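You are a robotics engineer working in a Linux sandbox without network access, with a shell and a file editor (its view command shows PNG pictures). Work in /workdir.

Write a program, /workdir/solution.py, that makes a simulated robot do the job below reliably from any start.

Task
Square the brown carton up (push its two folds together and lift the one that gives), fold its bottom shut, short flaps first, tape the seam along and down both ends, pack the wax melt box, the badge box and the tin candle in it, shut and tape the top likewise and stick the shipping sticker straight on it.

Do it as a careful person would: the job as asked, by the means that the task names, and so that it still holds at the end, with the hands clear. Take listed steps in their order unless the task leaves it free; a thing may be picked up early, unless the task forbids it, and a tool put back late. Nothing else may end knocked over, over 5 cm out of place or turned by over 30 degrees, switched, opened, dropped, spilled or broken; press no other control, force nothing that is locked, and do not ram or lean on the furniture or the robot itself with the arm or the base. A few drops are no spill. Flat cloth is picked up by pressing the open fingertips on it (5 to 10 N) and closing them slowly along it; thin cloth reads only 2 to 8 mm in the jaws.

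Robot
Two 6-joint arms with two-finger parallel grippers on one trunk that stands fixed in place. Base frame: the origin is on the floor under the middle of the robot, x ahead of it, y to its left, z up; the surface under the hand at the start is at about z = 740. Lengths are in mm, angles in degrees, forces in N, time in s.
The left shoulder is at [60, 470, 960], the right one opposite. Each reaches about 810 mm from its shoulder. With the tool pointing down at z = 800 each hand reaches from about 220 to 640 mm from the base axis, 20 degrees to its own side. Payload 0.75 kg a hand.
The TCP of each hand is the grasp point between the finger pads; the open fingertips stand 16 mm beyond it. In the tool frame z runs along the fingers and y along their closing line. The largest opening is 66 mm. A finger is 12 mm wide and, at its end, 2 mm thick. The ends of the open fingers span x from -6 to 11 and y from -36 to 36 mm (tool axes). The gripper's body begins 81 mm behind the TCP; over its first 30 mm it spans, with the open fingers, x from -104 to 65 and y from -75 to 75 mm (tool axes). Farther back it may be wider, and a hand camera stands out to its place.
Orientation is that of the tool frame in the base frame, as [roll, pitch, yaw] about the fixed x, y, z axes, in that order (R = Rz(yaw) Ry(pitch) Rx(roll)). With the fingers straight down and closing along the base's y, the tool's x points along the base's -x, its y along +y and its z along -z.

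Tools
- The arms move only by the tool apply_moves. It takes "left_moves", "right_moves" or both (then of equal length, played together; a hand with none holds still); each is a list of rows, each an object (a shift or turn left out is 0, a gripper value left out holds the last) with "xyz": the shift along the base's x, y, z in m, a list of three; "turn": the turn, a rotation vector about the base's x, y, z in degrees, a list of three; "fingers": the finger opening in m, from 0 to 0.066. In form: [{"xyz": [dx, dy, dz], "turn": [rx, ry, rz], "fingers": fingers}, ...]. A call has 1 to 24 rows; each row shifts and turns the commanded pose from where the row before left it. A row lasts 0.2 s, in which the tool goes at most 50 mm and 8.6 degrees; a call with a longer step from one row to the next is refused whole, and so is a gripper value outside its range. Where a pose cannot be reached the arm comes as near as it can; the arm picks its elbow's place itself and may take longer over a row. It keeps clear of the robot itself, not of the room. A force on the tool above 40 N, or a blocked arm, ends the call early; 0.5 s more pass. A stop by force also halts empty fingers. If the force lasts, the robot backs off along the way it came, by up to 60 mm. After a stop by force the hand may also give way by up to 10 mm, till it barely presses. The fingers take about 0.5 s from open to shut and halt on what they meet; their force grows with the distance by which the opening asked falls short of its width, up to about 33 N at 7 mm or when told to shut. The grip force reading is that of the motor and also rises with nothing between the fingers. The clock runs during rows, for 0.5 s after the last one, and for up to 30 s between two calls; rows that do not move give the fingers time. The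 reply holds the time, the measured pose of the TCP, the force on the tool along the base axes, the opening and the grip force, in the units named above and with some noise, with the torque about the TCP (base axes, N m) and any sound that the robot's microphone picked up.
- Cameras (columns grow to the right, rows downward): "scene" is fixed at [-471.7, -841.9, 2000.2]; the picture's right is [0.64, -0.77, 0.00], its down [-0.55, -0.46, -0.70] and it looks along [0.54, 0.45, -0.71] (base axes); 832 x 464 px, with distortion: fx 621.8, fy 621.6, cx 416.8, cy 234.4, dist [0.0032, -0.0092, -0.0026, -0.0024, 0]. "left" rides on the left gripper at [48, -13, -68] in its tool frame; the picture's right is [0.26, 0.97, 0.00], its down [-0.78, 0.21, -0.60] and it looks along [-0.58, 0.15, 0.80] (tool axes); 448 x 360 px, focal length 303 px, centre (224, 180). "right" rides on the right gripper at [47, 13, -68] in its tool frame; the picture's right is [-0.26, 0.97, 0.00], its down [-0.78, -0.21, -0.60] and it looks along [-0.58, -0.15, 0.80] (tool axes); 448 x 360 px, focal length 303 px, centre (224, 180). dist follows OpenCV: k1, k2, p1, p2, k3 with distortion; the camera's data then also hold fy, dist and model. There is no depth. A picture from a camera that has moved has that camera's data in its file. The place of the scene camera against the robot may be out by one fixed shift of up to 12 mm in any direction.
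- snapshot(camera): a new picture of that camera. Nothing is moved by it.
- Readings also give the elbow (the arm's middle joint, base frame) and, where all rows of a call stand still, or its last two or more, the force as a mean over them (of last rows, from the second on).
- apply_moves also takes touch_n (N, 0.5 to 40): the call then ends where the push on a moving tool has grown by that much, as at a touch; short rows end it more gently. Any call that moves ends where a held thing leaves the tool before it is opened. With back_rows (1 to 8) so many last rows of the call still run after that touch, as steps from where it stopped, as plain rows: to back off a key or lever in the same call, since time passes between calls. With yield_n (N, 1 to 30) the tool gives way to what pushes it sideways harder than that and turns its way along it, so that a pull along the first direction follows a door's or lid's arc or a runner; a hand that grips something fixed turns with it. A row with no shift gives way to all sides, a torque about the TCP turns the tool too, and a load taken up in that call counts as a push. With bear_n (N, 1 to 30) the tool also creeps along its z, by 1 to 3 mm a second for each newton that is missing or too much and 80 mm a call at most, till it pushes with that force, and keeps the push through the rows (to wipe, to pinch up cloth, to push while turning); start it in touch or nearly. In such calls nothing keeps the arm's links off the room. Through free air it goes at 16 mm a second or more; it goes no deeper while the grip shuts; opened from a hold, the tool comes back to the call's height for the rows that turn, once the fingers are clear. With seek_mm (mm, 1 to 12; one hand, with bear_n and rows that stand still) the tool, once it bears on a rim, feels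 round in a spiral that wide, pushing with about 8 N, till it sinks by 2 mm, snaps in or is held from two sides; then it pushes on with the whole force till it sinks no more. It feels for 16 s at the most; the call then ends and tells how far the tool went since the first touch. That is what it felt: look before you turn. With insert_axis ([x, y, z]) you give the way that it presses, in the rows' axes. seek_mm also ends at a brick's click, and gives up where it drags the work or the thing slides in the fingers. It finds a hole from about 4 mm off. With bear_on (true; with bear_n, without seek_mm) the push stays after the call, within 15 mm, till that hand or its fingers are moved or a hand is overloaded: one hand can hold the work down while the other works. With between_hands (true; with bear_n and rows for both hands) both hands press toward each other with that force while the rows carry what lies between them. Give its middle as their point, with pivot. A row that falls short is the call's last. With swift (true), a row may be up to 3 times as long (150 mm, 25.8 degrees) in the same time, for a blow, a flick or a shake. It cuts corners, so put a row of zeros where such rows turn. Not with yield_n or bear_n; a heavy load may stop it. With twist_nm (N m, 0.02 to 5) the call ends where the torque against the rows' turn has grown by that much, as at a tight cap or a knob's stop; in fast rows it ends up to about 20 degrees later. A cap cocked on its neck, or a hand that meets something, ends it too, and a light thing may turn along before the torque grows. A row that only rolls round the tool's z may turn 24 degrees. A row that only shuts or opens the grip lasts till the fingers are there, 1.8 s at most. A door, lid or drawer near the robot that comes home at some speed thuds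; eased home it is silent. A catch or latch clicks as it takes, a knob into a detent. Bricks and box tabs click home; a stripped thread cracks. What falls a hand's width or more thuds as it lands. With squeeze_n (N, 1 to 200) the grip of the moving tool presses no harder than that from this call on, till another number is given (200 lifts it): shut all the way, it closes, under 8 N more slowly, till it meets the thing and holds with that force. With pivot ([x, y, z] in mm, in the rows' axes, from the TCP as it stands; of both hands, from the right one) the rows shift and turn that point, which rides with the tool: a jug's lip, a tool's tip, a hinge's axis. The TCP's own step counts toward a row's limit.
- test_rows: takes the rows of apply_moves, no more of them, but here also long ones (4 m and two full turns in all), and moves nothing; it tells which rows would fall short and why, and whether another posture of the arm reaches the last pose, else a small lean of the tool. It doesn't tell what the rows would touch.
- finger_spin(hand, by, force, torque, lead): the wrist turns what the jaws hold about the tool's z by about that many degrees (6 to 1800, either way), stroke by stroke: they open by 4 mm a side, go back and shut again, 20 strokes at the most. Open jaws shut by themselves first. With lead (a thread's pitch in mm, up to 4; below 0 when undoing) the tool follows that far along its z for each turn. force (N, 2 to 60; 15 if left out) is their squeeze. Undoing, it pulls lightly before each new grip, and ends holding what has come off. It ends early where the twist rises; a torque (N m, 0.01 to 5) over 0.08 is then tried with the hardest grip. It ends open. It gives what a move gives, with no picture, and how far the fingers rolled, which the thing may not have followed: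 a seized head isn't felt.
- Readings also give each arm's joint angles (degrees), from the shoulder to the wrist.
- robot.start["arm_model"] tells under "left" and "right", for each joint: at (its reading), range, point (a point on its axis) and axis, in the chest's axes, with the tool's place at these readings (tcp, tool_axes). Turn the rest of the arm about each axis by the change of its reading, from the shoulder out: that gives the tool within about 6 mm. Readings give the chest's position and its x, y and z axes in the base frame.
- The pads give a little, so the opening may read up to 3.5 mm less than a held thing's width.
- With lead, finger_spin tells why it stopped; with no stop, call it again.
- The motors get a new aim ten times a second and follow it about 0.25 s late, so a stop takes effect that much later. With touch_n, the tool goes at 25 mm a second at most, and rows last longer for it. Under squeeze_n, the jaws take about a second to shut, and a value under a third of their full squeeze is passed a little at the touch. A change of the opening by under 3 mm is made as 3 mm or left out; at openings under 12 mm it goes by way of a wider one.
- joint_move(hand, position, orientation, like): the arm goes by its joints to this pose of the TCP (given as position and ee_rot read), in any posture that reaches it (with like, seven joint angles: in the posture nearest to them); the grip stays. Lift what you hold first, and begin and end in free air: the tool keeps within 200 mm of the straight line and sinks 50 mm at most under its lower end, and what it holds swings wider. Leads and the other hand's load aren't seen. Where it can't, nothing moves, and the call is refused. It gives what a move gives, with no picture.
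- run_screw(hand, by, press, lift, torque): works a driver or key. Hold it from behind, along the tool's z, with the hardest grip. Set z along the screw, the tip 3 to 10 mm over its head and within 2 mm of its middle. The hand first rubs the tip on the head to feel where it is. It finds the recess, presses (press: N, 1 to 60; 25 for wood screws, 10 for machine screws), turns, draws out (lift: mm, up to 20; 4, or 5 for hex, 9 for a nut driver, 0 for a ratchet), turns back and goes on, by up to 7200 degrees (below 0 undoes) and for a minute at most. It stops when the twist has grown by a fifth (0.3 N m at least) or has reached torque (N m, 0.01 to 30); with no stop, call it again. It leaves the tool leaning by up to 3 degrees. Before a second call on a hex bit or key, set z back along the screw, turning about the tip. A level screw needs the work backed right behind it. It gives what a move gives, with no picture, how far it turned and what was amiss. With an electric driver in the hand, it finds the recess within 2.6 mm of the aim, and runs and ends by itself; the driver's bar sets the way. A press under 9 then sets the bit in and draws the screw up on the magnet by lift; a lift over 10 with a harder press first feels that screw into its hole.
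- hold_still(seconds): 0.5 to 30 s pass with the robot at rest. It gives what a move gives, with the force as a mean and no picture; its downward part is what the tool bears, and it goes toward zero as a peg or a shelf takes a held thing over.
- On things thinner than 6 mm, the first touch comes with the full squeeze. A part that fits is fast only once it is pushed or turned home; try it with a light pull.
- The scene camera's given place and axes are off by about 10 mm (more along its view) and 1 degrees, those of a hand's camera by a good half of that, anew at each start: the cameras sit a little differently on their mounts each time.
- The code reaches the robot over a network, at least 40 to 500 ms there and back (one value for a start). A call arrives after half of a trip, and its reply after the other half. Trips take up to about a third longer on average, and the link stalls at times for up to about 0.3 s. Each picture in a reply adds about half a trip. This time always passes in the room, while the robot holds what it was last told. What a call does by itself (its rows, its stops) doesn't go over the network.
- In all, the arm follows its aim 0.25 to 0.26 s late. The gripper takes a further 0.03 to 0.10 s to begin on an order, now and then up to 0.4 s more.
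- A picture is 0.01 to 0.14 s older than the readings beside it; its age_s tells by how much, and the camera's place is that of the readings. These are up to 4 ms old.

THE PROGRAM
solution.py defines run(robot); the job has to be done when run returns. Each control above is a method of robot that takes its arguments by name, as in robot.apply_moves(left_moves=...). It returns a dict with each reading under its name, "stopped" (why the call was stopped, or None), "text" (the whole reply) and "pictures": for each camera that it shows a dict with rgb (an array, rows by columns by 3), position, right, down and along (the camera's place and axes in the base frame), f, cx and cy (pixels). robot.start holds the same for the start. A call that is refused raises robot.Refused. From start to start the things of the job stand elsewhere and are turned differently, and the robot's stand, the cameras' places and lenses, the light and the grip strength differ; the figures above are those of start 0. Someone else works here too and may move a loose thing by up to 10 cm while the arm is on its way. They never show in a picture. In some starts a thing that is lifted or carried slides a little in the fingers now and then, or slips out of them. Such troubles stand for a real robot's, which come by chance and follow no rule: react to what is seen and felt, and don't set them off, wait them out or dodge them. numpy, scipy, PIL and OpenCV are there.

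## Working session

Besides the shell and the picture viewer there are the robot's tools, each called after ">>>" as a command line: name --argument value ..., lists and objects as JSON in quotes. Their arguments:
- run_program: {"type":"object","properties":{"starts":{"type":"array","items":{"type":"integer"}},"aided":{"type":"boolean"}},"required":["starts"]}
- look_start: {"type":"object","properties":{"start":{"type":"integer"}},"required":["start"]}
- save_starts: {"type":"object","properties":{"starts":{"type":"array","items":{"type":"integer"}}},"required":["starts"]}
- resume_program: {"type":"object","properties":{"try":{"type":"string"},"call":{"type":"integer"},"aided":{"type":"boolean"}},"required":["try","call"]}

Start 0 reads:
time: 0.0
left_position: [334.9, 111.0, 992.8]
left_ee_rot: [179.2, -0.6, 179.8]
left_contact_force: [-0.5, -0.1, -0.7]
left_ft_torque: [-0.02, 0.0, 0.02]
left_opening: 66.1
left_grip_force: 0.0
left_joint angles: [52.6, 19.6, 0.0, 76.1, 0.0, 85.3, 52.3]
left_elbow: [156.1, 345.0, 1223.0]
right_position: [368.7, -194.2, 979.6]
right_ee_rot: [-179.4, -0.6, -179.9]
right_contact_force: [-0.3, -0.1, 0.5]
right_ft_torque: [0.01, 0.01, -0.02]
right_opening: 66.1
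right_grip_force: 0.0
right_joint angles: [41.8, 12.6, 0.0, 89.1, 0.0, 79.3, 41.6]
right_elbow: [151.9, -388.1, 1240.1]
chest position: [-0.0, -0.1, 960.1]
chest axes: [[1.0, -0.0004, 0.0], [0.0004, 1.0, 0.0], [0.0, 0.0, 1.0]]
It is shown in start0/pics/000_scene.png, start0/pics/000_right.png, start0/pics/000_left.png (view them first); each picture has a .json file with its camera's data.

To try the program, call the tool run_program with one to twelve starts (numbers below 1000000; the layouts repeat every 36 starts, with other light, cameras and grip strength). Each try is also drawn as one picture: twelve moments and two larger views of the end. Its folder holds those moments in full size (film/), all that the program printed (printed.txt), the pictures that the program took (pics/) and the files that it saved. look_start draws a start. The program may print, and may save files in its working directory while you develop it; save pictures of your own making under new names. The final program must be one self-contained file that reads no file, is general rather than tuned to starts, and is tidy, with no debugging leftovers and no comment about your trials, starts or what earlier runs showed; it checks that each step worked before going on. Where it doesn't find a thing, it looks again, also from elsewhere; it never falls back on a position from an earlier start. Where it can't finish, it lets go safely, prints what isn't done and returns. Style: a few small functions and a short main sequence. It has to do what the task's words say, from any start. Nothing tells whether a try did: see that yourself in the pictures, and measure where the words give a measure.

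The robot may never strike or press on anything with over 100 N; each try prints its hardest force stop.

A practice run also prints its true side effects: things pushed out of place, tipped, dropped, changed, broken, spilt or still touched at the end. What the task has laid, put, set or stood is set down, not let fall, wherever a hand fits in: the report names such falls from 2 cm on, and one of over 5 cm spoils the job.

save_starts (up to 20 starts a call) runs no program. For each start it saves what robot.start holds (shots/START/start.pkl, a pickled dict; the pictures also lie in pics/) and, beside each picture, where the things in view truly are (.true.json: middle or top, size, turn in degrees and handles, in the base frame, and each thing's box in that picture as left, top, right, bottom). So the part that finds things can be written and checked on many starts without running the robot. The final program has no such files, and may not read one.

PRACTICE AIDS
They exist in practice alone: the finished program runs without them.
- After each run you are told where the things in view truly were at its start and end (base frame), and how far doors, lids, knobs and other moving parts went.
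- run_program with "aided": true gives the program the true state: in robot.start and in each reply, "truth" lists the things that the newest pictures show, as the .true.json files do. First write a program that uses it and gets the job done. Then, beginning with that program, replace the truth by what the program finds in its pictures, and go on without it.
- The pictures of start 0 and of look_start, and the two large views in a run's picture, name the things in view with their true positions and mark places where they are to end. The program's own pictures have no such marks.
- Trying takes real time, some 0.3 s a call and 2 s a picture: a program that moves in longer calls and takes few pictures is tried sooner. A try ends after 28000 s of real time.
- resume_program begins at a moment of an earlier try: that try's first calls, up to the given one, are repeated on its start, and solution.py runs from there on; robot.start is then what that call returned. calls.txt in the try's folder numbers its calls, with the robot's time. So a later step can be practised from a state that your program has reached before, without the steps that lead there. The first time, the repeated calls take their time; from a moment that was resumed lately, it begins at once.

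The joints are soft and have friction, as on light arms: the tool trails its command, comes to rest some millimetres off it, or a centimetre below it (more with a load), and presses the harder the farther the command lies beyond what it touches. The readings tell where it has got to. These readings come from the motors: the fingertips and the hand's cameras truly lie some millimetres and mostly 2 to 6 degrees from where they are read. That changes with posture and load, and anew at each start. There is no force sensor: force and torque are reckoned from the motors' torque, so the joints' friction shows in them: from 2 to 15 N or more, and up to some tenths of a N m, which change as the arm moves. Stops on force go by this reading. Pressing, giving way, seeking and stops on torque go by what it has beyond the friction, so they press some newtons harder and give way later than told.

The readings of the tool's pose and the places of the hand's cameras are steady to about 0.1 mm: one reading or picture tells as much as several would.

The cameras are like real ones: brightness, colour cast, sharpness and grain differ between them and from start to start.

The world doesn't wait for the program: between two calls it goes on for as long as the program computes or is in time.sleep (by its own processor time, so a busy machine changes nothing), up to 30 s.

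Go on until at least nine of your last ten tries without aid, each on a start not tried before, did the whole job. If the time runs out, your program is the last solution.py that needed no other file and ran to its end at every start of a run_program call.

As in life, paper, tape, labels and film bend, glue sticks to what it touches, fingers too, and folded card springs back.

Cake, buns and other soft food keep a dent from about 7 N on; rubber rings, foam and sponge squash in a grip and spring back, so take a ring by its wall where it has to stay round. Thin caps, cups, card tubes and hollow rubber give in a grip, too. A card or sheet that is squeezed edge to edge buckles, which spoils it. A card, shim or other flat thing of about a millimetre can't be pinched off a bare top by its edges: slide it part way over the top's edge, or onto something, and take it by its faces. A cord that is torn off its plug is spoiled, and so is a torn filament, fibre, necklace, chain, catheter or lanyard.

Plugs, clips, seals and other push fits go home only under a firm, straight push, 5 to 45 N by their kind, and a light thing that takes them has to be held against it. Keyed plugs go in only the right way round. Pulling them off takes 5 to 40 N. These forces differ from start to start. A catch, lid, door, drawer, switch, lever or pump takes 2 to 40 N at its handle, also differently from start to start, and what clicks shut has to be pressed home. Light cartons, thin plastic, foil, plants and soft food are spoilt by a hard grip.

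```bash
cd /workdir; ls -laR . | head -50; cat start0/pics/*.json; nproc; free -g; python3 -V
```

```text
.:
total 16
drwxr-xr-x  4 agent agent 4096 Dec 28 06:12 .
drwxr-xr-x 22 root  root  4096 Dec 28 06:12 ..
drwxr-xr-x  2 agent agent 4096 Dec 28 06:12 pics
drwxr-xr-x  3 agent agent 4096 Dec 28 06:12 start0

./pics:
total 8
drwxr-xr-x 2 agent agent 4096 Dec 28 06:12 .
drwxr-xr-x 4 agent agent 4096 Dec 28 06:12 ..

./start0:
total 12
drwxr-xr-x 3 agent agent 4096 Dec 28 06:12 .
drwxr-xr-x 4 agent agent 4096 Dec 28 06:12 ..
drwxr-xr-x 2 agent agent 4096 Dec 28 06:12 pics

./start0/pics:
total 960
drwxr-xr-x 2 agent agent   4096 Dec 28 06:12 .
drwxr-xr-x 3 agent agent   4096 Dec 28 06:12 ..
-rw-r--r-- 1 agent agent    192 Jan  1  1970 000_left.json
-rw-r--r-- 1 agent agent 203647 Jan  1  1970 000_left.png
-rw-r--r-- 1 agent agent    196 Jan  1  1970 000_right.json
-rw-r--r-- 1 agent agent 201326 Jan  1  1970 000_right.png
-rw-r--r-- 1 agent agent    274 Jan  1  1970 000_scene.json
-rw-r--r-- 1 agent agent 549551 Jan  1  1970 000_scene.png
{"position": [288.9, 98.0, 1061.9], "right": [-0.2522, 0.9675, 0.0163], "down": [0.7825, 0.194, 0.5916], "along": [0.5692, 0.162, -0.806], "f": 302.9, "cx": 224.0, "cy": 180.0, "age_s": 0.019}{"position": [322.3, -180.6, 1047.9], "right": [0.2531, 0.9674, -0.012], "down": [0.7829, -0.1975, 0.59], "along": [0.5685, -0.1588, -0.8072], "f": 302.9, "cx": 224.0, "cy": 180.0, "age_s": 0.047}{"position": [-471.7, -841.9, 2000.2], "right": [0.64, -0.7684, 0.0], "down": [-0.5466, -0.4553, -0.7028], "along": [0.54, 0.4498, -0.7114], "f": 621.8, "cx": 416.8, "cy": 234.4, "fy": 621.6, "dist": [0.0032, -0.0092, -0.0026, -0.0024, 0], "model": "radial", "age_s": 0.072}2
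               total        used        free      shared  buff/cache   available
Mem:               3           0           3           0           0           3
Swap:              0           0           0
Python 3.13.15
```

View /workdir/start0/pics/000_scene.png

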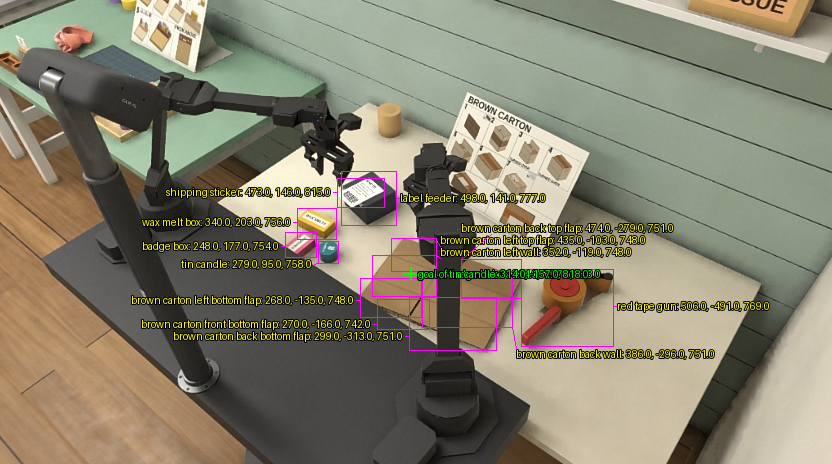

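View /workdir/start0/pics/000_left.png

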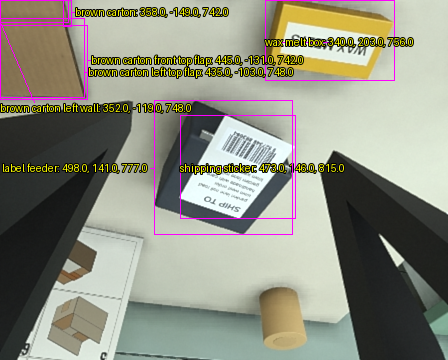

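View /workdir/start0/pics/000_right.png

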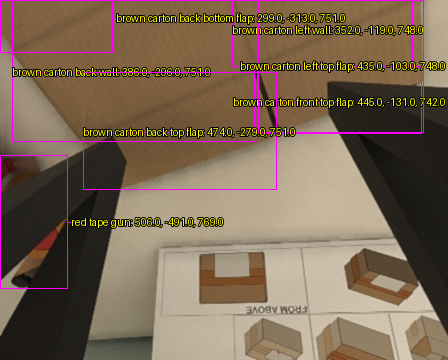

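>>> save_starts --starts '[0,1,2,3,4,5,6,7,8,9,10,11,12,13,14,15,16,17,18,19]'

```text
shots/0: start.pkl, pics/000_scene.true.json, pics/000_right.true.json, pics/000_left.true.json
shots/1: start.pkl, pics/000_scene.true.json, pics/000_right.true.json, pics/000_left.true.json
shots/2: start.pkl, pics/000_scene.true.json, pics/000_right.true.json, pics/000_left.true.json
shots/3: start.pkl, pics/000_scene.true.json, pics/000_right.true.json, pics/000_left.true.json
shots/4: start.pkl, pics/000_scene.true.json, pics/000_right.true.json, pics/000_left.true.json
shots/5: start.pkl, pics/000_scene.true.json, pics/000_right.true.json, pics/000_left.true.json
shots/6: start.pkl, pics/000_scene.true.json, pics/000_right.true.json, pics/000_left.true.json
shots/7: start.pkl, pics/000_scene.true.json, pics/000_right.true.json, pics/000_left.true.json
shots/8: start.pkl, pics/000_scene.true.json, pics/000_right.true.json, pics/000_left.true.json
shots/9: start.pkl, pics/000_scene.true.json, pics/000_right.true.json, pics/000_left.true.json
shots/10: start.pkl, pics/000_scene.true.json, pics/000_right.true.json, pics/000_left.true.json
shots/11: start.pkl, pics/000_scene.true.json, pics/000_right.true.json, pics/000_left.true.json
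shots/12: start.pkl, pics/000_scene.true.json, pics/000_right.true.json, pics/000_left.true.json
shots/13: start.pkl, pics/000_scene.true.json, pics/000_right.true.json, pics/000_left.true.json
shots/14: start.pkl, pics/000_scene.true.json, pics/000_right.true.json, pics/000_left.true.json
shots/15: start.pkl, pics/000_scene.true.json, pics/000_right.true.json, pics/000_left.true.json
shots/16: start.pkl, pics/000_scene.true.json, pics/000_right.true.json, pics/000_left.true.json
shots/17: start.pkl, pics/000_scene.true.json, pics/000_right.true.json, pics/000_left.true.json
shots/18: start.pkl, pics/000_scene.true.json, pics/000_right.true.json, pics/000_left.true.json
shots/19: start.pkl, pics/000_scene.true.json, pics/000_right.true.json, pics/000_left.true.json
```

>>> look_start --start 1

```text
time: 0.0
left_position: [368.1, 196.7, 978.4]
left_ee_rot: [179.4, -0.6, 179.8]
left_contact_force: [0.1, -0.7, 0.3]
left_ft_torque: [-0.01, -0.03, 0.0]
left_opening: 66.0
left_grip_force: 0.1
left_joint angles: [41.6, 12.1, 0.0, 89.9, 0.0, 78.8, 41.3]
left_elbow: [151.0, 389.0, 1241.2]
right_position: [323.8, -140.0, 1036.9]
right_ee_rot: [-179.3, -0.6, -179.8]
right_contact_force: [-0.6, -0.6, -1.0]
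right_ft_torque: [0.01, 0.0, 0.0]
right_opening: 66.0
right_grip_force: 0.0
right_joint angles: [51.4, 13.1, 0.0, 77.3, 0.0, 90.6, 51.1]
right_elbow: [138.0, -372.0, 1239.1]
chest position: [0.0, -0.3, 960.1]
chest axes: [[1.0, -0.0004, 0.0], [0.0004, 1.0, 0.0], [0.0, 0.0, 1.0]]
pictures: runs/002_start1/pics/000_scene.png, runs/002_start1/pics/000_right.png, runs/002_start1/pics/000_left.png
```

```bash
cd /workdir; ls -R shots/0 runs; cat shots/0/pics/000_scene.true.json; echo; python3 -c "
import pickle,pprint
d=pickle.load(open('shots/0/start.pkl','rb'))
for k,v in d.items():
    if k!='pictures': print(k, ':', v)
for k,v in d['pictures'].items():
    print(k,{a:(b if a!='rgb' else b.shape) for a,b in v.items()})
"
```

```text
runs:
002_start1

runs/002_start1:
pics

runs/002_start1/pics:
000_left.json
000_left.png
000_right.json
000_right.png
000_scene.json
000_scene.png

shots/0:
pics
start.pkl

shots/0/pics:
000_left.json
000_left.png
000_left.true.json
000_right.json
000_right.png
000_right.true.json
000_scene.json
000_scene.png
000_scene.true.json
{"time_s": 0.0, "things": [{"name": "brown carton", "centre": [358.0, -149.0, 742.0], "size": [210.0, 101.0, 4.0], "yaw": -79.0, "tilt": 0, "foot_top_z": [740.0, 743.0]}, {"name": "wax melt box", "centre": [340.0, 203.0, 756.0], "size": [100.0, 52.0, 32.0], "yaw": -85.0, "tilt": 0, "foot_top_z": [740.0, 772.0], "box": [297, 208, 336, 239]}, {"name": "brown carton inside", "top": [314.0, -157.0, 818.0], "size": [198.0, 138.0], "yaw": -79.0}, {"name": "badge box", "centre": [248.0, 177.0, 754.0], "size": [75.0, 50.0, 28.0], "yaw": 1.0, "tilt": 0, "foot_top_z": [740.0, 768.0], "box": [285, 232, 316, 257]}, {"name": "tin candle", "centre": [279.0, 95.0, 758.0], "size": [54.0, 54.0, 36.0], "yaw": -152.0, "tilt": 0, "foot_top_z":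 [740.0, 776.0], "box": [318, 241, 338, 263]}, {"name": "shipping sticker", "centre": [473.0, 146.0, 815.0], "size": [76.0, 114.0, 0.0], "yaw": -103.0, "tilt": 0, "foot_top_z": [814.0, 816.0], "box": [337, 178, 384, 207]}, {"name": "brown carton left wall", "centre": [352.0, -119.0, 748.0], "moves": "turns", "axis": [-0.98, -0.19, 0.0], "pivot": [366.0, -193.0, 749.0], "now": 2.0, "shut_open": [90.0, 0.0], "box": [372, 255, 436, 296]}, {"name": "brown carton back wall", "centre": [386.0, -296.0, 751.0], "moves": "turns", "axis": [-0.98, -0.19, 0.0], "pivot": [407.0, -399.0, 749.0], "now": 178.0, "shut_open": [90.0, 0.0], "box": [422, 275, 512, 327]}, {"name": "brown carton front top flap", "centre": [445.0, -131.0, 742.0], "handles": [[474.0, -126.0, 742.0]], "moves": "turns", "axis": [0.19, -0.98, 0.0], "pivot": [407.0, -139.0, 742.0], "now": 0.0, "shut_open": [90.0, 0.0]}, {"name": "brown carton left top flap", "centre": [435.0, -103.0, 748.0], "handles": [[464.0, -97.0, 748.0]], "moves": "turns", "axis": [-0.19, 0.98, -0.03], "pivot": [398.0, -110.0, 748.0], "now": 0.0, "shut_open": [90.0, 0.0], "box": [391, 238, 436, 271]}, {"name": "brown carton front bottom flap", "centre": [270.0, -166.0, 742.0], "handles": [[235.0, -138.0, 742.0]], "moves": "turns", "axis": [-0.19, 0.98, 0.0], "pivot": [308.0, -158.0, 742.0], "now": 0.0, "shut_open": [90.0, 0.0], "box": [377, 299, 429, 329]}, {"name": "brown carton left bottom flap", "centre": [268.0, -135.0, 748.0], "handles": [[244.0, -165.0, 749.0]], "moves": "turns", "axis": [0.19, -0.98, 0.03], "pivot": [306.0, -128.0, 748.0], "now": 0.0, "shut_open": [90.0, 0.0], "box": [360, 278, 421, 317]}, {"name": "brown carton back top flap", "centre": [474.0, -279.0, 751.0], "handles": [[503.0, -273.0, 751.0]], "moves": "turns", "axis":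 [-0.19, 0.98, 0.0], "pivot": [436.0, -286.0, 751.0], "now": 0.0, "shut_open": [90.0, 0.0], "box": [461, 259, 521, 298]}, {"name": "brown carton back bottom flap", "centre": [299.0, -313.0, 751.0], "handles": [[277.0, -352.0, 751.0]], "moves": "turns", "axis": [0.19, -0.98, 0.0], "pivot": [337.0, -305.0, 751.0], "now": 0.0, "shut_open": [90.0, 0.0], "box": [409, 297, 496, 350]}, {"name": "label feeder", "centre": [498.0, 141.0, 777.0], "size": [120.0, 118.0, 75.0], "yaw": -103.0, "tilt": 0, "foot_top_z": [740.0, 815.0], "box": [341, 171, 396, 225]}, {"name": "red tape gun", "centre": [506.0, -491.0, 769.0], "size": [307.0, 125.0, 58.0], "yaw": -8.0, "tilt": 0, "foot_top_z": [740.0, 798.0], "handles": [[411.0, -496.0, 769.0]], "box": [521, 269, 613, 346]}]}
stopped : None
text : time: 0.0
left_position: [334.9, 111.0, 992.8]
left_ee_rot: [179.2, -0.6, 179.8]
left_contact_force: [-0.5, -0.1, -0.7]
left_ft_torque: [-0.02, 0.0, 0.02]
left_opening: 66.1
left_grip_force: 0.0
left_joint angles: [52.6, 19.6, 0.0, 76.1, 0.0, 85.3, 52.3]
left_elbow: [156.1, 345.0, 1223.0]
right_position: [368.7, -194.2, 979.6]
right_ee_rot: [-179.4, -0.6, -179.9]
right_contact_force: [-0.3, -0.1, 0.5]
right_ft_torque: [0.01, 0.01, -0.02]
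right_opening: 66.1
right_grip_force: 0.0
right_joint angles: [41.8, 12.6, 0.0, 89.1, 0.0, 79.3, 41.6]
right_elbow: [151.9, -388.1, 1240.1]
chest position: [-0.0, -0.1, 960.1]
chest axes: [[1.0, -0.0004, 0.0], [0.0004, 1.0, 0.0], [0.0, 0.0, 1.0]]
time : 0.0
left_position : [334.9, 111.0, 992.8]
left_ee_rot : [179.2, -0.6, 179.8]
left_contact_force : [-0.5, -0.1, -0.7]
left_ft_torque : [-0.02, 0.0, 0.02]
left_opening : 66.1
left_grip_force : 0.0
left_joint angles : [52.6, 19.6, 0.0, 76.1, 0.0, 85.3, 52.3]
left_elbow : [156.1, 345.0, 1223.0]
right_position : [368.7, -194.2, 979.6]
right_ee_rot : [-179.4, -0.6, -179.9]
right_contact_force : [-0.3, -0.1, 0.5]
right_ft_torque : [0.01, 0.01, -0.02]
right_opening : 66.1
right_grip_force : 0.0
right_joint angles : [41.8, 12.6, 0.0, 89.1, 0.0, 79.3, 41.6]
right_elbow : [151.9, -388.1, 1240.1]
chest position : [-0.0, -0.1, 960.1]
chest axes : [[1.0, -0.0004, 0.0], [0.0004, 1.0, 0.0], [0.0, 0.0, 1.0]]
arm_model : {'left': {'at': [52.56, 19.64, 0.0, 76.11, 0.03, 85.25, 52.3], 'range': [[-175.0, 175.0], [-104.0, 70.0], [0.0, 0.0], [2.0, 178.0], [-175.0, 175.0], [-105.0, 126.0], [-175.0, 175.0]], 'point': [[60.0, 470.0, -48.0], [60.0, 470.0, 0.0], [60.0, 470.0, 0.0], [155.4, 345.4, 262.5], [276.4, 187.4, 242.5], [336.9, 108.4, 232.5], [335.7, 109.8, 127.8]], 'axis': [[0.0, 0.0, -1.0], [0.794, 0.608, 0.0], [0.0, 0.0, 0.0], [0.794, 0.608, 0.0], [-0.6049, 0.79, 0.1001], [0.7939, 0.608, -0.0005], [0.011, -0.0135, 0.9998]], 'slides': [False, False, False, False, False, False, False], 'tcp': [334.7, 111.1, 32.8], 'tool_axes': [[-0.9999, 0.0036, 0.0102], [0.0038, 0.9999, 0.0135], [-0.0102, 0.0135, -0.9999]]}, 'right': {'at': [41.8, 12.57, 0.0, 89.06, 0.01, 79.26, 41.6], 'range': [[-175.0, 175.0], [-104.0, 70.0], [0.0, 0.0], [2.0, 178.0], [-175.0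, 175.0], [-105.0, 126.0], [-175.0, 175.0]], 'point': [[60.0, -470.0, -48.1], [60.0, -470.0, 0.0], [60.0, -470.0, 0.0], [152.0, -387.8, 279.9], [298.0, -257.2, 239.6], [371.1, -191.9, 219.4], [369.8, -193.0, 114.7]], 'axis': [[0.0, 0.0, 1.0], [-0.6665, 0.7455, 0.0], [0.0, 0.0, 0.0], [-0.6665, 0.7455, 0.0], [0.7302, 0.6528, -0.2015], [-0.6664, 0.7456, 0.0002], [-0.0117, -0.0102, -0.9999]], 'slides': [False, False, False, False, False, False, False], 'tcp': [368.8, -193.9, 19.7], 'tool_axes': [[-0.9999, -0.0025, 0.011], [-0.0026, 0.9999, -0.0101], [-0.0109, -0.0102, -0.9999]]}}
scene {'position': array([-471.7, -841.9, 2000.2]), 'right': array([ 0.64  , -0.7684,  0.    ]), 'down': array([-0.5466, -0.4553, -0.7028]), 'along': array([ 0.54  ,  0.4498, -0.7114]), 'f': 621.8, 'cx': 416.8, 'cy': 234.4, 'fy': 621.6, 'dist': array([ 0.0032, -0.0092, -0.0026, -0.0024,  0.    ]), 'model': 'radial', 'age_s': 0.072, 'rgb': (464, 832, 3)}
right {'position': array([ 322.3, -180.6, 1047.9]), 'right': array([ 0.2531,  0.9674, -0.012 ]), 'down': array([ 0.7829, -0.1975,  0.59  ]), 'along': array([ 0.5685, -0.1588, -0.8072]), 'f': 302.9, 'cx': 224.0, 'cy': 180.0, 'age_s': 0.047, 'rgb': (360, 448, 3)}
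left {'position': array([ 288.9,   98. , 1061.9]), 'right': array([-0.2522,  0.9675,  0.0163]), 'down': array([0.7825, 0.194 , 0.5916]), 'along': array([ 0.5692,  0.162 , -0.806 ]), 'f': 302.9, 'cx': 224.0, 'cy': 180.0, 'age_s': 0.019, 'rgb': (360, 448, 3)}
```

View /workdir/runs/002_start1/pics/000_scene.png

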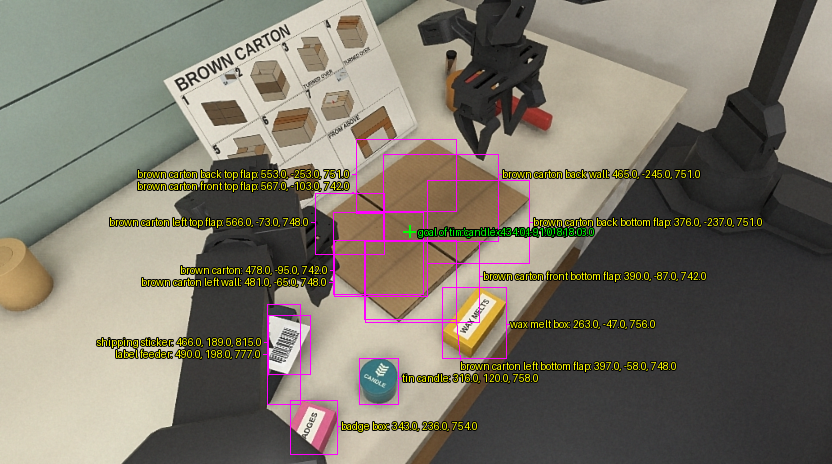

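>>> save_starts --starts '[20,21,22,23,24,25,26,27,28,29,30,31,32,33,34,35,36,37,38,39]'

```text
shots/20: start.pkl, pics/000_scene.true.json, pics/000_right.true.json, pics/000_left.true.json
shots/21: start.pkl, pics/000_scene.true.json, pics/000_right.true.json, pics/000_left.true.json
shots/22: start.pkl, pics/000_scene.true.json, pics/000_right.true.json, pics/000_left.true.json
shots/23: start.pkl, pics/000_scene.true.json, pics/000_right.true.json, pics/000_left.true.json
shots/24: start.pkl, pics/000_scene.true.json, pics/000_right.true.json, pics/000_left.true.json
shots/25: start.pkl, pics/000_scene.true.json, pics/000_right.true.json, pics/000_left.true.json
shots/26: start.pkl, pics/000_scene.true.json, pics/000_right.true.json, pics/000_left.true.json
shots/27: start.pkl, pics/000_scene.true.json, pics/000_right.true.json, pics/000_left.true.json
shots/28: start.pkl, pics/000_scene.true.json, pics/000_right.true.json, pics/000_left.true.json
shots/29: start.pkl, pics/000_scene.true.json, pics/000_right.true.json, pics/000_left.true.json
shots/30: start.pkl, pics/000_scene.true.json, pics/000_right.true.json, pics/000_left.true.json
shots/31: start.pkl, pics/000_scene.true.json, pics/000_right.true.json, pics/000_left.true.json
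shots/32: start.pkl, pics/000_scene.true.json, pics/000_right.true.json, pics/000_left.true.json
shots/33: start.pkl, pics/000_scene.true.json, pics/000_right.true.json, pics/000_left.true.json
shots/34: start.pkl, pics/000_scene.true.json, pics/000_right.true.json, pics/000_left.true.json
shots/35: start.pkl, pics/000_scene.true.json, pics/000_right.true.json, pics/000_left.true.json
shots/36: start.pkl, pics/000_scene.true.json, pics/000_right.true.json, pics/000_left.true.json
shots/37: start.pkl, pics/000_scene.true.json, pics/000_right.true.json, pics/000_left.true.json
shots/38: start.pkl, pics/000_scene.true.json, pics/000_right.true.json, pics/000_left.true.json
shots/39: start.pkl, pics/000_scene.true.json, pics/000_right.true.json, pics/000_left.true.json
```

```bash
cd /workdir; mkdir -p tools view; cat > tools/sheet.py <<'E'
import sys, cv2, numpy as np
def sheet(files, out, cols=2, scale=1.0, labels=None):
    ims=[cv2.imread(f) for f in files]
    h=max(i.shape[0] for i in ims); w=max(i.shape[1] for i in ims)
    rows=(len(ims)+cols-1)//cols
    S=np.zeros((rows*h,cols*w,3),np.uint8)
    for k,i in enumerate(ims):
        i=i.copy()
        cv2.putText(i,(labels[k] if labels else files[k][-28:]),(4,14),0,0.5,(0,255,255),1)
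        S[k//cols*h:k//cols*h+i.shape[0],k%cols*w:k%cols*w+i.shape[1]]=i
    if scale!=1: S=cv2.resize(S,None,fx=scale,fy=scale,interpolation=cv2.INTER_AREA if scale<1 else cv2.INTER_CUBIC)
    cv2.imwrite(out,S)
if __name__=='__main__':
    sheet(sys.argv[4:],sys.argv[1],int(sys.argv[2]),float(sys.argv[3]))
E
python3 tools/sheet.py view/a.png 2 1 shots/{0,2,3,4,5,6}/pics/000_scene.png
python3 tools/sheet.py view/b.png 2 1 shots/{7,8,9,10,11,12}/pics/000_scene.png
python3 - <<'E'
import json,pickle,glob,os
for s in range(40):
    if not os.path.exists(f'shots/{s}'): continue
    T={}
    for c in ['scene','left','right']:
        for t in json.load(open(f'shots/{s}/pics/000_{c}.true.json'))['things']: T[t['name']]=t
    d=pickle.load(open(f'shots/{s}/start.pkl','rb'))
    print(s,'cam',d['pictures']['scene']['position'],d['pictures']['scene']['f'],d['pictures']['scene']['rgb'].shape)
    for n,t in T.items():
        if 'flap' in n or 'wall' in n: continue
        print('    ',n,t.get('centre',t.get('top')),t['size'],t['yaw'])
E
```

```text
0 cam [-471.7 -841.9 2000.2] 621.8 (464, 832, 3)
     brown carton [358.0, -149.0, 742.0] [210.0, 101.0, 4.0] -79.0
     wax melt box [340.0, 203.0, 756.0] [100.0, 52.0, 32.0] -85.0
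     brown carton inside [314.0, -157.0, 818.0] [198.0, 138.0] -79.0
     badge box [248.0, 177.0, 754.0] [75.0, 50.0, 28.0] 1.0
     tin candle [279.0, 95.0, 758.0] [54.0, 54.0, 36.0] -152.0
     shipping sticker [473.0, 146.0, 815.0] [76.0, 114.0, 0.0] -103.0
     label feeder [498.0, 141.0, 777.0] [120.0, 118.0, 75.0] -103.0
     red tape gun [506.0, -491.0, 769.0] [307.0, 125.0, 58.0] -8.0
1 cam [  43.3  371.5 1499.6] 559.1 (464, 832, 3)
     brown carton [478.0, -95.0, 742.0] [210.0, 101.0, 4.0] -95.0
     wax melt box [263.0, -47.0, 756.0] [100.0, 52.0, 32.0] -89.0
     brown carton inside [434.0, -91.0, 818.0] [198.0, 138.0] -95.0
     badge box [343.0, 236.0, 754.0] [75.0, 50.0, 28.0] -71.0
     tin candle [316.0, 120.0, 758.0] [54.0, 54.0, 36.0] -171.0
     shipping sticker [466.0, 189.0, 815.0] [76.0, 114.0, 0.0] -69.0
     label feeder [490.0, 198.0, 777.0] [120.0, 118.0, 75.0] -69.0
2 cam [ 272.8 -673.2 1497.6] 621.8 (464, 832, 3)
     wax melt box [347.0, 303.0, 756.0] [100.0, 52.0, 32.0] -123.0
     brown carton inside [416.0, -90.0, 818.0] [198.0, 138.0] -90.0
     badge box [337.0, 145.0, 754.0] [75.0, 50.0, 28.0] 98.0
     tin candle [448.0, 152.0, 758.0] [54.0, 54.0, 36.0] -129.0
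     shipping sticker [539.0, 179.0, 815.0] [76.0, 114.0, 0.0] -92.0
     label feeder [565.0, 177.0, 777.0] [120.0, 118.0, 75.0] -92.0
3 cam [ -49.    90.8 2011.1] 621.8 (464, 832, 3)
     brown carton [343.0, -178.0, 742.0] [210.0, 101.0, 4.0] -91.0
     wax melt box [413.0, -15.0, 756.0] [100.0, 52.0, 32.0] -174.0
     brown carton inside [299.0, -178.0, 818.0] [198.0, 138.0] -91.0
     badge box [245.0, 126.0, 754.0] [75.0, 50.0, 28.0] 93.0
     tin candle [282.0, -3.0, 758.0] [54.0, 54.0, 36.0] -97.0
     shipping sticker [327.0, 218.0, 815.0] [76.0, 114.0, 0.0] -94.0
     label feeder [353.0, 216.0, 777.0] [120.0, 118.0, 75.0] -94.0
     leaflet [637.0, -120.0, 873.0] [420.0, 193.0, 265.0] -100.0
4 cam [ 175.3 -737.5 1457.1] 621.8 (464, 832, 3)
     wax melt box [264.0, 142.0, 756.0] [100.0, 52.0, 32.0] -134.0
     brown carton inside [230.0, -124.0, 818.0] [198.0, 138.0] -76.0
     badge box [471.0, -49.0, 754.0] [75.0, 50.0, 28.0] 121.0
     tin candle [383.0, 108.0, 758.0] [54.0, 54.0, 36.0] 173.0
     shipping sticker [471.0, 233.0, 815.0] [76.0, 114.0, 0.0] -74.0
     label feeder [495.0, 240.0, 777.0] [120.0, 118.0, 75.0] -74.0
5 cam [ 312.7 -817.1 1344.9] 585.0 (464, 832, 3)
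     brown carton [419.0, -155.0, 742.0] [210.0, 101.0, 4.0] -90.0
     wax melt box [436.0, 33.0, 756.0] [100.0, 52.0, 32.0] 10.0
     brown carton inside [374.0, -155.0, 818.0] [198.0, 138.0] -90.0
     badge box [295.0, 203.0, 754.0] [75.0, 50.0, 28.0] 1.0
     tin candle [408.0, 215.0, 758.0] [54.0, 54.0, 36.0] -115.0
     shipping sticker [504.0, 140.0, 815.0] [76.0, 114.0, 0.0] -90.0
     label feeder [530.0, 140.0, 777.0] [120.0, 118.0, 75.0] -90.0
6 cam [ 192.8 -693.1 1369. ] 559.5 (464, 832, 3)
     brown carton [408.0, -111.0, 742.0] [210.0, 101.0, 4.0] -105.0
     wax melt box [328.0, 72.0, 756.0] [100.0, 52.0, 32.0] -12.0
     brown carton inside [365.0, -99.0, 818.0] [198.0, 138.0] -105.0
     badge box [301.0, 276.0, 754.0] [75.0, 50.0, 28.0] -18.0
     tin candle [336.0, 186.0, 758.0] [54.0, 54.0, 36.0] -23.0
     shipping sticker [442.0, 207.0, 815.0] [76.0, 114.0, 0.0] -104.0
7 cam [-158.2  392.5 1851.9] 621.8 (464, 832, 3)
     brown carton [341.0, -198.0, 742.0] [210.0, 101.0, 4.0] -76.0
     wax melt box [359.0, -6.0, 756.0] [100.0, 52.0, 32.0] -37.0
     brown carton inside [298.0, -210.0, 818.0] [198.0, 138.0] -76.0
     badge box [331.0, 99.0, 754.0] [75.0, 50.0, 28.0] -168.0
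     tin candle [223.0, -14.0, 758.0] [54.0, 54.0, 36.0] -96.0
     shipping sticker [446.0, 142.0, 815.0] [76.0, 114.0, 0.0] -72.0
     label feeder [470.0, 150.0, 777.0] [120.0, 118.0, 75.0] -72.0
     leaflet [698.0, -257.0, 873.0] [420.0, 193.0, 265.0] -90.0
8 cam [  17.8  223.1 1603.2] 534.5 (464, 832, 3)
     brown carton [281.0, -245.0, 742.0] [210.0, 101.0, 4.0] -84.0
     wax melt box [231.0, -18.0, 756.0] [100.0, 52.0, 32.0] -91.0
     brown carton inside [237.0, -250.0, 818.0] [198.0, 138.0] -84.0
     badge box [350.0, 1.0, 754.0] [75.0, 50.0, 28.0] -128.0
     tin candle [363.0, 108.0, 758.0] [54.0, 54.0, 36.0] -67.0
     shipping sticker [471.0, -11.0, 815.0] [76.0, 114.0, 0.0] -96.0
     label feeder [497.0, -14.0, 777.0] [120.0, 118.0, 75.0] -96.0
     red tape gun [334.0, -598.0, 769.0] [307.0, 125.0, 58.0] 23.0
9 cam [-160.6  486.1 1652.2] 607.3 (464, 832, 3)
     brown carton [384.0, -265.0, 742.0] [210.0, 101.0, 4.0] -57.0
     wax melt box [256.0, -58.0, 756.0] [100.0, 52.0, 32.0] 140.0
     brown carton inside [347.0, -290.0, 818.0] [198.0, 138.0] -57.0
     badge box [369.0, 148.0, 754.0] [75.0, 50.0, 28.0] 106.0
     tin candle [551.0, -142.0, 758.0] [54.0, 54.0, 36.0] -18.0
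     shipping sticker [482.0, 53.0, 815.0] [76.0, 114.0, 0.0] -74.0
     red tape gun [402.0, -680.0, 769.0] [307.0, 125.0, 58.0] -16.0
     gift tray [359.0, 965.0, 752.0] [212.0, 276.0, 24.0] -90.0
10 cam [ 116.5  497.4 1676. ] 510.2 (464, 832, 3)
     brown carton [311.0, -70.0, 742.0] [210.0, 101.0, 4.0] -83.0
     wax melt box [373.0, 304.0, 756.0] [100.0, 52.0, 32.0] -124.0
     brown carton inside [266.0, -75.0, 818.0] [198.0, 138.0] -83.0
     badge box [290.0, 162.0, 754.0] [75.0, 50.0, 28.0] 60.0
     tin candle [398.0, 138.0, 758.0] [54.0, 54.0, 36.0] -4.0
     shipping sticker [553.0, 149.0, 815.0] [76.0, 114.0, 0.0] -91.0
     label feeder [579.0, 148.0, 777.0] [120.0, 118.0, 75.0] -91.0
11 cam [ 156.4 -625.9 1369.6] 548.1 (464, 832, 3)
     brown carton [435.0, -78.0, 742.0] [210.0, 101.0, 4.0] -103.0
     wax melt box [535.0, 113.0, 756.0] [100.0, 52.0, 32.0] -17.0
     brown carton inside [391.0, -69.0, 818.0] [198.0, 138.0] -103.0
     badge box [332.0, 128.0, 754.0] [75.0, 50.0, 28.0] -79.0
     tin candle [256.0, 244.0, 758.0] [54.0, 54.0, 36.0] -15.0
     shipping sticker [438.0, 294.0, 815.0] [76.0, 114.0, 0.0] -95.0
     label feeder [463.0, 291.0, 777.0] [120.0, 118.0, 75.0] -95.0
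12 cam [ 283.2 -515.1 1563.1] 605.2 (464, 832, 3)
     brown carton [469.0, -55.0, 742.0] [210.0, 101.0, 4.0] -90.0
     wax melt box [452.0, 148.0, 756.0] [100.0, 52.0, 32.0] -135.0
     brown carton inside [424.0, -55.0, 818.0] [198.0, 138.0] -90.0
     badge box [344.0, 294.0, 754.0] [75.0, 50.0, 28.0] 158.0
     tin candle [348.0, 196.0, 758.0] [54.0, 54.0, 36.0] 111.0
     shipping sticker [554.0, 240.0, 815.0] [76.0, 114.0, 0.0] -90.0
     label feeder [580.0, 240.0, 777.0] [120.0, 118.0, 75.0] -90.0
13 cam [  73.1  173.1 1574.1] 495.8 (464, 832, 3)
     brown carton [367.0, -212.0, 742.0] [210.0, 101.0, 4.0] -113.0
     wax melt box [371.0, -26.0, 756.0] [100.0, 52.0, 32.0] -81.0
     brown carton inside [326.0, -195.0, 818.0] [198.0, 138.0] -113.0
     badge box [269.0, 108.0, 754.0] [75.0, 50.0, 28.0] 114.0
     tin candle [261.0, -5.0, 758.0] [54.0, 54.0, 36.0] -42.0
     shipping sticker [510.0, 2.0, 815.0] [76.0, 114.0, 0.0] -88.0
     label feeder [536.0, 4.0, 777.0] [120.0, 118.0, 75.0] -88.0
     red tape gun [443.0, -577.0, 769.0] [307.0, 125.0, 58.0] 20.0
14 cam [  70.1  714.1 1350.5] 522.4 (464, 832, 3)
     brown carton [383.0, -21.0, 742.0] [210.0, 101.0, 4.0] -89.0
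     wax melt box [255.0, 391.0, 756.0] [100.0, 52.0, 32.0] -18.0
     brown carton inside [338.0, -22.0, 818.0] [198.0, 138.0] -89.0
     badge box [329.0, 142.0, 754.0] [75.0, 50.0, 28.0] 151.0
     tin candle [302.0, 262.0, 758.0] [54.0, 54.0, 36.0] 171.0
     shipping sticker [459.0, 232.0, 815.0] [76.0, 114.0, 0.0] -61.0
     label feeder [481.0, 244.0, 777.0] [120.0, 118.0, 75.0] -61.0
     red tape gun [439.0, -399.0, 769.0] [307.0, 125.0, 58.0] 25.0
15 cam [ 413.  -589.  1629.6] 546.3 (464, 832, 3)
     brown carton [420.0, -110.0, 742.0] [210.0, 101.0, 4.0] -67.0
     wax melt box [483.0, 145.0, 756.0] [100.0, 52.0, 32.0] -74.0
     brown carton inside [379.0, -128.0, 818.0] [198.0, 138.0] -67.0
     badge box [383.0, 142.0, 754.0] [75.0, 50.0, 28.0] -103.0
     tin candle [537.0, 324.0, 758.0] [54.0, 54.0, 36.0] 15.0
     shipping sticker [630.0, 154.0, 815.0] [76.0, 114.0, 0.0] -74.0
16 cam [ -49.7 -373.4 1575.4] 621.8 (464, 832, 3)
     wax melt box [335.0, 282.0, 756.0] [100.0, 52.0, 32.0] -83.0
     brown carton inside [238.0, -100.0, 818.0] [198.0, 138.0] -71.0
     badge box [244.0, 172.0, 754.0] [75.0, 50.0, 28.0] -5.0
     tin candle [469.0, 73.0, 758.0] [54.0, 54.0, 36.0] -172.0
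     shipping sticker [463.0, 225.0, 815.0] [76.0, 114.0, 0.0] -97.0
     label feeder [489.0, 222.0, 777.0] [120.0, 118.0, 75.0] -97.0
     red tape gun [430.0, -467.0, 769.0] [307.0, 125.0, 58.0] -7.0
     leaflet [731.0, -63.0, 873.0] [420.0, 193.0, 265.0] -92.0
17 cam [ -96.   573.3 1868.3] 621.8 (464, 832, 3)
     brown carton [350.0, -59.0, 742.0] [210.0, 101.0, 4.0] -89.0
     wax melt box [482.0, 98.0, 756.0] [100.0, 52.0, 32.0] 12.0
     brown carton inside [306.0, -60.0, 818.0] [198.0, 138.0] -89.0
     badge box [339.0, 321.0, 754.0] [75.0, 50.0, 28.0] -117.0
     tin candle [313.0, 113.0, 758.0] [54.0, 54.0, 36.0] 107.0
     shipping sticker [454.0, 290.0, 815.0] [76.0, 114.0, 0.0] -90.0
     label feeder [480.0, 290.0, 777.0] [120.0, 118.0, 75.0] -90.0
18 cam [  99.3  349.4 1593.3] 515.1 (464, 832, 3)
     brown carton [302.0, -121.0, 742.0] [210.0, 101.0, 4.0] -80.0
     wax melt box [394.0, 81.0, 756.0] [100.0, 52.0, 32.0] -1.0
     brown carton inside [258.0, -129.0, 818.0] [198.0, 138.0] -80.0
     badge box [352.0, 207.0, 754.0] [75.0, 50.0, 28.0] 129.0
     tin candle [228.0, 169.0, 758.0] [54.0, 54.0, 36.0] 104.0
     shipping sticker [537.0, 163.0, 815.0] [76.0, 114.0, 0.0] -85.0
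     label feeder [563.0, 166.0, 777.0] [120.0, 118.0, 75.0] -85.0
19 cam [ 262.  -662.4 1376.7] 550.0 (464, 832, 3)
     brown carton [461.0, -68.0, 742.0] [210.0, 101.0, 4.0] -76.0
     wax melt box [445.0, 143.0, 756.0] [100.0, 52.0, 32.0] -171.0
     brown carton inside [418.0, -79.0, 818.0] [198.0, 138.0] -76.0
     badge box [283.0, 162.0, 754.0] [75.0, 50.0, 28.0] 177.0
     tin candle [361.0, 276.0, 758.0] [54.0, 54.0, 36.0] 168.0
     shipping sticker [569.0, 183.0, 815.0] [76.0, 114.0, 0.0] -88.0
20 cam [   7.1 -858.3 1732.6] 621.8 (464, 832, 3)
     wax melt box [396.0, -19.0, 756.0] [100.0, 52.0, 32.0] 7.0
     brown carton inside [384.0, -310.0, 818.0] [198.0, 138.0] -26.0
     badge box [286.0, 143.0, 754.0] [75.0, 50.0, 28.0] 109.0
     tin candle [395.0, 162.0, 758.0] [54.0, 54.0, 36.0] 23.0
     shipping sticker [525.0, 4.0, 815.0] [76.0, 114.0, 0.0] -88.0
     red tape gun [454.0, -571.0, 769.0] [307.0, 125.0, 58.0] 19.0
     label feeder [551.0, 5.0, 777.0] [120.0, 118.0, 75.0] -88.0
21 cam [ 247.7 -666.3 1455.6] 551.7 (464, 832, 3)
     wax melt box [357.0, 160.0, 756.0] [100.0, 52.0, 32.0] 4.0
     brown carton inside [367.0, -80.0, 818.0] [198.0, 138.0] -104.0
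     badge box [247.0, 280.0, 754.0] [75.0, 50.0, 28.0] -140.0
     tin candle [345.0, 321.0, 758.0] [54.0, 54.0, 36.0] 31.0
     shipping sticker [501.0, 209.0, 815.0] [76.0, 114.0, 0.0] -89.0
     label feeder [527.0, 209.0, 777.0] [120.0, 118.0, 75.0] -89.0
22 cam [ 283.2 -652.9 1615.8] 574.5 (464, 832, 3)
     brown carton [405.0, -162.0, 742.0] [210.0, 101.0, 4.0] -55.0
     wax melt box [566.0, 31.0, 756.0] [100.0, 52.0, 32.0] 176.0
     brown carton inside [369.0, -188.0, 818.0] [198.0, 138.0] -55.0
     badge box [317.0, 110.0, 754.0] [75.0, 50.0, 28.0] 61.0
     tin candle [335.0, -1.0, 758.0] [54.0, 54.0, 36.0] -80.0
     shipping sticker [452.0, 213.0, 815.0] [76.0, 114.0, 0.0] -75.0
     label feeder [477.0, 220.0, 777.0] [120.0, 118.0, 75.0] -75.0
     red tape gun [499.0, -502.0, 769.0] [307.0, 125.0, 58.0] 3.0
23 cam [ 213.7 -615.2 1477.7] 575.4 (464, 832, 3)
     brown carton [501.0, -135.0, 742.0] [210.0, 101.0, 4.0] -82.0
     wax melt box [490.0, 60.0, 756.0] [100.0, 52.0, 32.0] 85.0
     brown carton inside [456.0, -141.0, 818.0] [198.0, 138.0] -82.0
     badge box [408.0, 235.0, 754.0] [75.0, 50.0, 28.0] -7.0
     tin candle [350.0, 97.0, 758.0] [54.0, 54.0, 36.0] -48.0
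     shipping sticker [594.0, 94.0, 815.0] [76.0, 114.0, 0.0] -93.0
24 cam [ 263.6 -855.6 1367.1] 548.1 (464, 832, 3)
     brown carton [446.0, -269.0, 742.0] [210.0, 101.0, 4.0] -83.0
     wax melt box [330.0, -53.0, 756.0] [100.0, 52.0, 32.0] 80.0
     brown carton inside [402.0, -275.0, 818.0] [198.0, 138.0] -83.0
     badge box [289.0, 175.0, 754.0] [75.0, 50.0, 28.0] 50.0
     tin candle [234.0, 43.0, 758.0] [54.0, 54.0, 36.0] 156.0
     shipping sticker [387.0, 119.0, 815.0] [76.0, 114.0, 0.0] -96.0
     label feeder [413.0, 117.0, 777.0] [120.0, 118.0, 75.0] -96.0
25 cam [  44.6 -832.4 1717.7] 621.8 (464, 832, 3)
     wax melt box [332.0, 110.0, 756.0] [100.0, 52.0, 32.0] -82.0
     brown carton inside [374.0, -97.0, 818.0] [198.0, 138.0] -126.0
     badge box [319.0, 282.0, 754.0] [75.0, 50.0, 28.0] 156.0
     tin candle [435.0, 186.0, 758.0] [54.0, 54.0, 36.0] -177.0
     shipping sticker [551.0, 120.0, 815.0] [76.0, 114.0, 0.0] -59.0
     label feeder [573.0, 133.0, 777.0] [120.0, 118.0, 75.0] -59.0
26 cam [ 213.1 -785.7 1344.5] 554.6 (464, 832, 3)
     brown carton [369.0, -143.0, 742.0] [210.0, 101.0, 4.0] -75.0
     wax melt box [387.0, 96.0, 756.0] [100.0, 52.0, 32.0] 162.0
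     brown carton inside [326.0, -155.0, 818.0] [198.0, 138.0] -75.0
     badge box [396.0, 272.0, 754.0] [75.0, 50.0, 28.0] -11.0
     tin candle [272.0, 93.0, 758.0] [54.0, 54.0, 36.0] -25.0
     shipping sticker [528.0, 89.0, 815.0] [76.0, 114.0, 0.0] -76.0
27 cam [  87.1 -752.4 1369.8] 586.6 (464, 832, 3)
     wax melt box [262.0, 236.0, 756.0] [100.0, 52.0, 32.0] -93.0
     brown carton inside [322.0, -152.0, 818.0] [198.0, 138.0] -100.0
     badge box [478.0, 195.0, 754.0] [75.0, 50.0, 28.0] 6.0
     tin candle [417.0, 88.0, 758.0] [54.0, 54.0, 36.0] -112.0
     shipping sticker [593.0, 62.0, 815.0] [76.0, 114.0, 0.0] -93.0
28 cam [ 162.2 -428.7 1494.1] 506.1 (464, 832, 3)
     wax melt box [441.0, 173.0, 756.0] [100.0, 52.0, 32.0] 15.0
     brown carton inside [419.0, 8.0, 818.0] [198.0, 138.0] -114.0
     badge box [280.0, 281.0, 754.0] [75.0, 50.0, 28.0] -30.0
     tin candle [431.0, 325.0, 758.0] [54.0, 54.0, 36.0] -141.0
     shipping sticker [521.0, 297.0, 815.0] [76.0, 114.0, 0.0] -92.0
     label feeder [547.0, 296.0, 777.0] [120.0, 118.0, 75.0] -92.0
29 cam [ 319.7 -643.1 1466.5] 602.9 (464, 832, 3)
     brown carton [443.0, -78.0, 742.0] [210.0, 101.0, 4.0] -84.0
     wax melt box [407.0, 100.0, 756.0] [100.0, 52.0, 32.0] 14.0
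     brown carton inside [398.0, -83.0, 818.0] [198.0, 138.0] -84.0
     badge box [318.0, 274.0, 754.0] [75.0, 50.0, 28.0] 171.0
     tin candle [458.0, 287.0, 758.0] [54.0, 54.0, 36.0] 96.0
     shipping sticker [554.0, 240.0, 815.0] [76.0, 114.0, 0.0] -90.0
30 cam [ -89.9  611.9 1877.1] 621.8 (464, 832, 3)
     brown carton [322.0, 21.0, 742.0] [210.0, 101.0, 4.0] -2.0
     wax melt box [407.0, 177.0, 756.0] [100.0, 52.0, 32.0] -1.0
     brown carton inside [320.0, -24.0, 818.0] [198.0, 138.0] -2.0
     badge box [416.0, 284.0, 754.0] [75.0, 50.0, 28.0] 15.0
     tin candle [243.0, 237.0, 758.0] [54.0, 54.0, 36.0] 110.0
     shipping sticker [559.0, 210.0, 815.0] [76.0, 114.0, 0.0] -91.0
     red tape gun [379.0, -330.0, 769.0] [307.0, 125.0, 58.0] 9.0
     label feeder [585.0, 210.0, 777.0] [120.0, 118.0, 75.0] -91.0
31 cam [ 125.3 -784.1 1562.6] 547.5 (464, 832, 3)
     wax melt box [493.0, -68.0, 756.0] [100.0, 52.0, 32.0] -173.0
     brown carton inside [275.0, -299.0, 818.0] [198.0, 138.0] -65.0
     tin candle [271.0, -36.0, 758.0] [54.0, 54.0, 36.0] -128.0
     shipping sticker [476.0, 118.0, 815.0] [76.0, 114.0, 0.0] -81.0
     red tape gun [408.0, -609.0, 769.0] [307.0, 125.0, 58.0] 19.0
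     leaflet [689.0, -371.0, 873.0] [420.0, 193.0, 265.0] -90.0
32 cam [  36.3 -914.4 1756. ] 621.8 (464, 832, 3)
     brown carton [419.0, -205.0, 742.0] [210.0, 101.0, 4.0] -90.0
     wax melt box [380.0, -20.0, 756.0] [100.0, 52.0, 32.0] 90.0
     brown carton inside [374.0, -205.0, 818.0] [198.0, 138.0] -90.0
     badge box [374.0, 170.0, 754.0] [75.0, 50.0, 28.0] -127.0
     tin candle [487.0, -34.0, 758.0] [54.0, 54.0, 36.0] 118.0
     shipping sticker [504.0, 90.0, 815.0] [76.0, 114.0, 0.0] -90.0
33 cam [ 351.3 -534.5 1517.2] 551.2 (464, 832, 3)
     brown carton [469.0, -5.0, 742.0] [210.0, 101.0, 4.0] -90.0
     wax melt box [469.0, 180.0, 756.0] [100.0, 52.0, 32.0] 0.0
     brown carton inside [424.0, -5.0, 818.0] [198.0, 138.0] -90.0
     badge box [612.0, 133.0, 754.0] [75.0, 50.0, 28.0] 179.0
     tin candle [457.0, 272.0, 758.0] [54.0, 54.0, 36.0] 40.0
     shipping sticker [554.0, 290.0, 815.0] [76.0, 114.0, 0.0] -90.0
     label feeder [580.0, 290.0, 777.0] [120.0, 118.0, 75.0] -90.0
34 cam [ 107.  -714.1 1428.5] 564.5 (464, 832, 3)
     wax melt box [346.0, 175.0, 756.0] [100.0, 52.0, 32.0] -127.0
     brown carton inside [371.0, -219.0, 818.0] [198.0, 138.0] -76.0
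     badge box [502.0, 0.0, 754.0] [75.0, 50.0, 28.0] -100.0
     tin candle [406.0, 11.0, 758.0] [54.0, 54.0, 36.0] -114.0
     shipping sticker [613.0, 97.0, 815.0] [76.0, 114.0, 0.0] -113.0
35 cam [ 205.8  616.3 1411.3] 528.4 (464, 832, 3)
     brown carton [438.0, -122.0, 742.0] [210.0, 101.0, 4.0] -88.0
     wax melt box [386.0, 310.0, 756.0] [100.0, 52.0, 32.0] 173.0
     brown carton inside [394.0, -123.0, 818.0] [198.0, 138.0] -88.0
     badge box [284.0, 103.0, 754.0] [75.0, 50.0, 28.0] -28.0
     tin candle [385.0, 139.0, 758.0] [54.0, 54.0, 36.0] 115.0
     shipping sticker [511.0, 114.0, 815.0] [76.0, 114.0, 0.0] -111.0
     red tape gun [504.0, -456.0, 769.0] [307.0, 125.0, 58.0] 24.0
     label feeder [536.0, 105.0, 777.0] [120.0, 118.0, 75.0] -111.0
36 cam [ 227.8 -724.8 1406.6] 518.4 (464, 832, 3)
     brown carton [358.0, -149.0, 742.0] [210.0, 101.0, 4.0] -79.0
     wax melt box [340.0, 203.0, 756.0] [100.0, 52.0, 32.0] -85.0
     brown carton inside [314.0, -157.0, 818.0] [198.0, 138.0] -79.0
     badge box [248.0, 177.0, 754.0] [75.0, 50.0, 28.0] 1.0
     tin candle [279.0, 95.0, 758.0] [54.0, 54.0, 36.0] -152.0
     shipping sticker [473.0, 146.0, 815.0] [76.0, 114.0, 0.0] -103.0
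     label feeder [498.0, 141.0, 777.0] [120.0, 118.0, 75.0] -103.0
37 cam [ 147.8 -615.6 1409.7] 576.5 (464, 832, 3)
     wax melt box [263.0, -47.0, 756.0] [100.0, 52.0, 32.0] -89.0
     brown carton inside [434.0, -91.0, 818.0] [198.0, 138.0] -95.0
     badge box [343.0, 236.0, 754.0] [75.0, 50.0, 28.0] -71.0
     tin candle [316.0, 120.0, 758.0] [54.0, 54.0, 36.0] -171.0
     shipping sticker [466.0, 189.0, 815.0] [76.0, 114.0, 0.0] -69.0
     label feeder [490.0, 198.0, 777.0] [120.0, 118.0, 75.0] -69.0
38 cam [ 246.3 -743.2 1396.7] 617.2 (464, 832, 3)
     brown carton [460.0, -90.0, 742.0] [210.0, 101.0, 4.0] -90.0
     wax melt box [347.0, 303.0, 756.0] [100.0, 52.0, 32.0] -123.0
     brown carton inside [416.0, -90.0, 818.0] [198.0, 138.0] -90.0
     badge box [337.0, 146.0, 754.0] [75.0, 50.0, 28.0] 98.0
     tin candle [447.0, 153.0, 758.0] [54.0, 54.0, 36.0] -129.0
     shipping sticker [539.0, 179.0, 815.0] [76.0, 114.0, 0.0] -92.0
     label feeder [565.0, 178.0, 777.0] [120.0, 118.0, 75.0] -92.0
39 cam [-587.  -820.5 1969.4] 621.8 (464, 832, 3)
     brown carton [343.0, -178.0, 742.0] [210.0, 101.0, 4.0] -91.0
     wax melt box [413.0, -15.0, 756.0] [100.0, 52.0, 32.0] -174.0
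     brown carton inside [299.0, -178.0, 818.0] [198.0, 138.0] -91.0
     badge box [245.0, 126.0, 754.0] [75.0, 50.0, 28.0] 93.0
     tin candle [282.0, -3.0, 758.0] [54.0, 54.0, 36.0] -97.0
     shipping sticker [327.0, 218.0, 815.0] [76.0, 114.0, 0.0] -94.0
     label feeder [353.0, 216.0, 777.0] [120.0, 118.0, 75.0] -94.0
     leaflet [637.0, -120.0, 873.0] [420.0, 193.0, 265.0] -100.0
```

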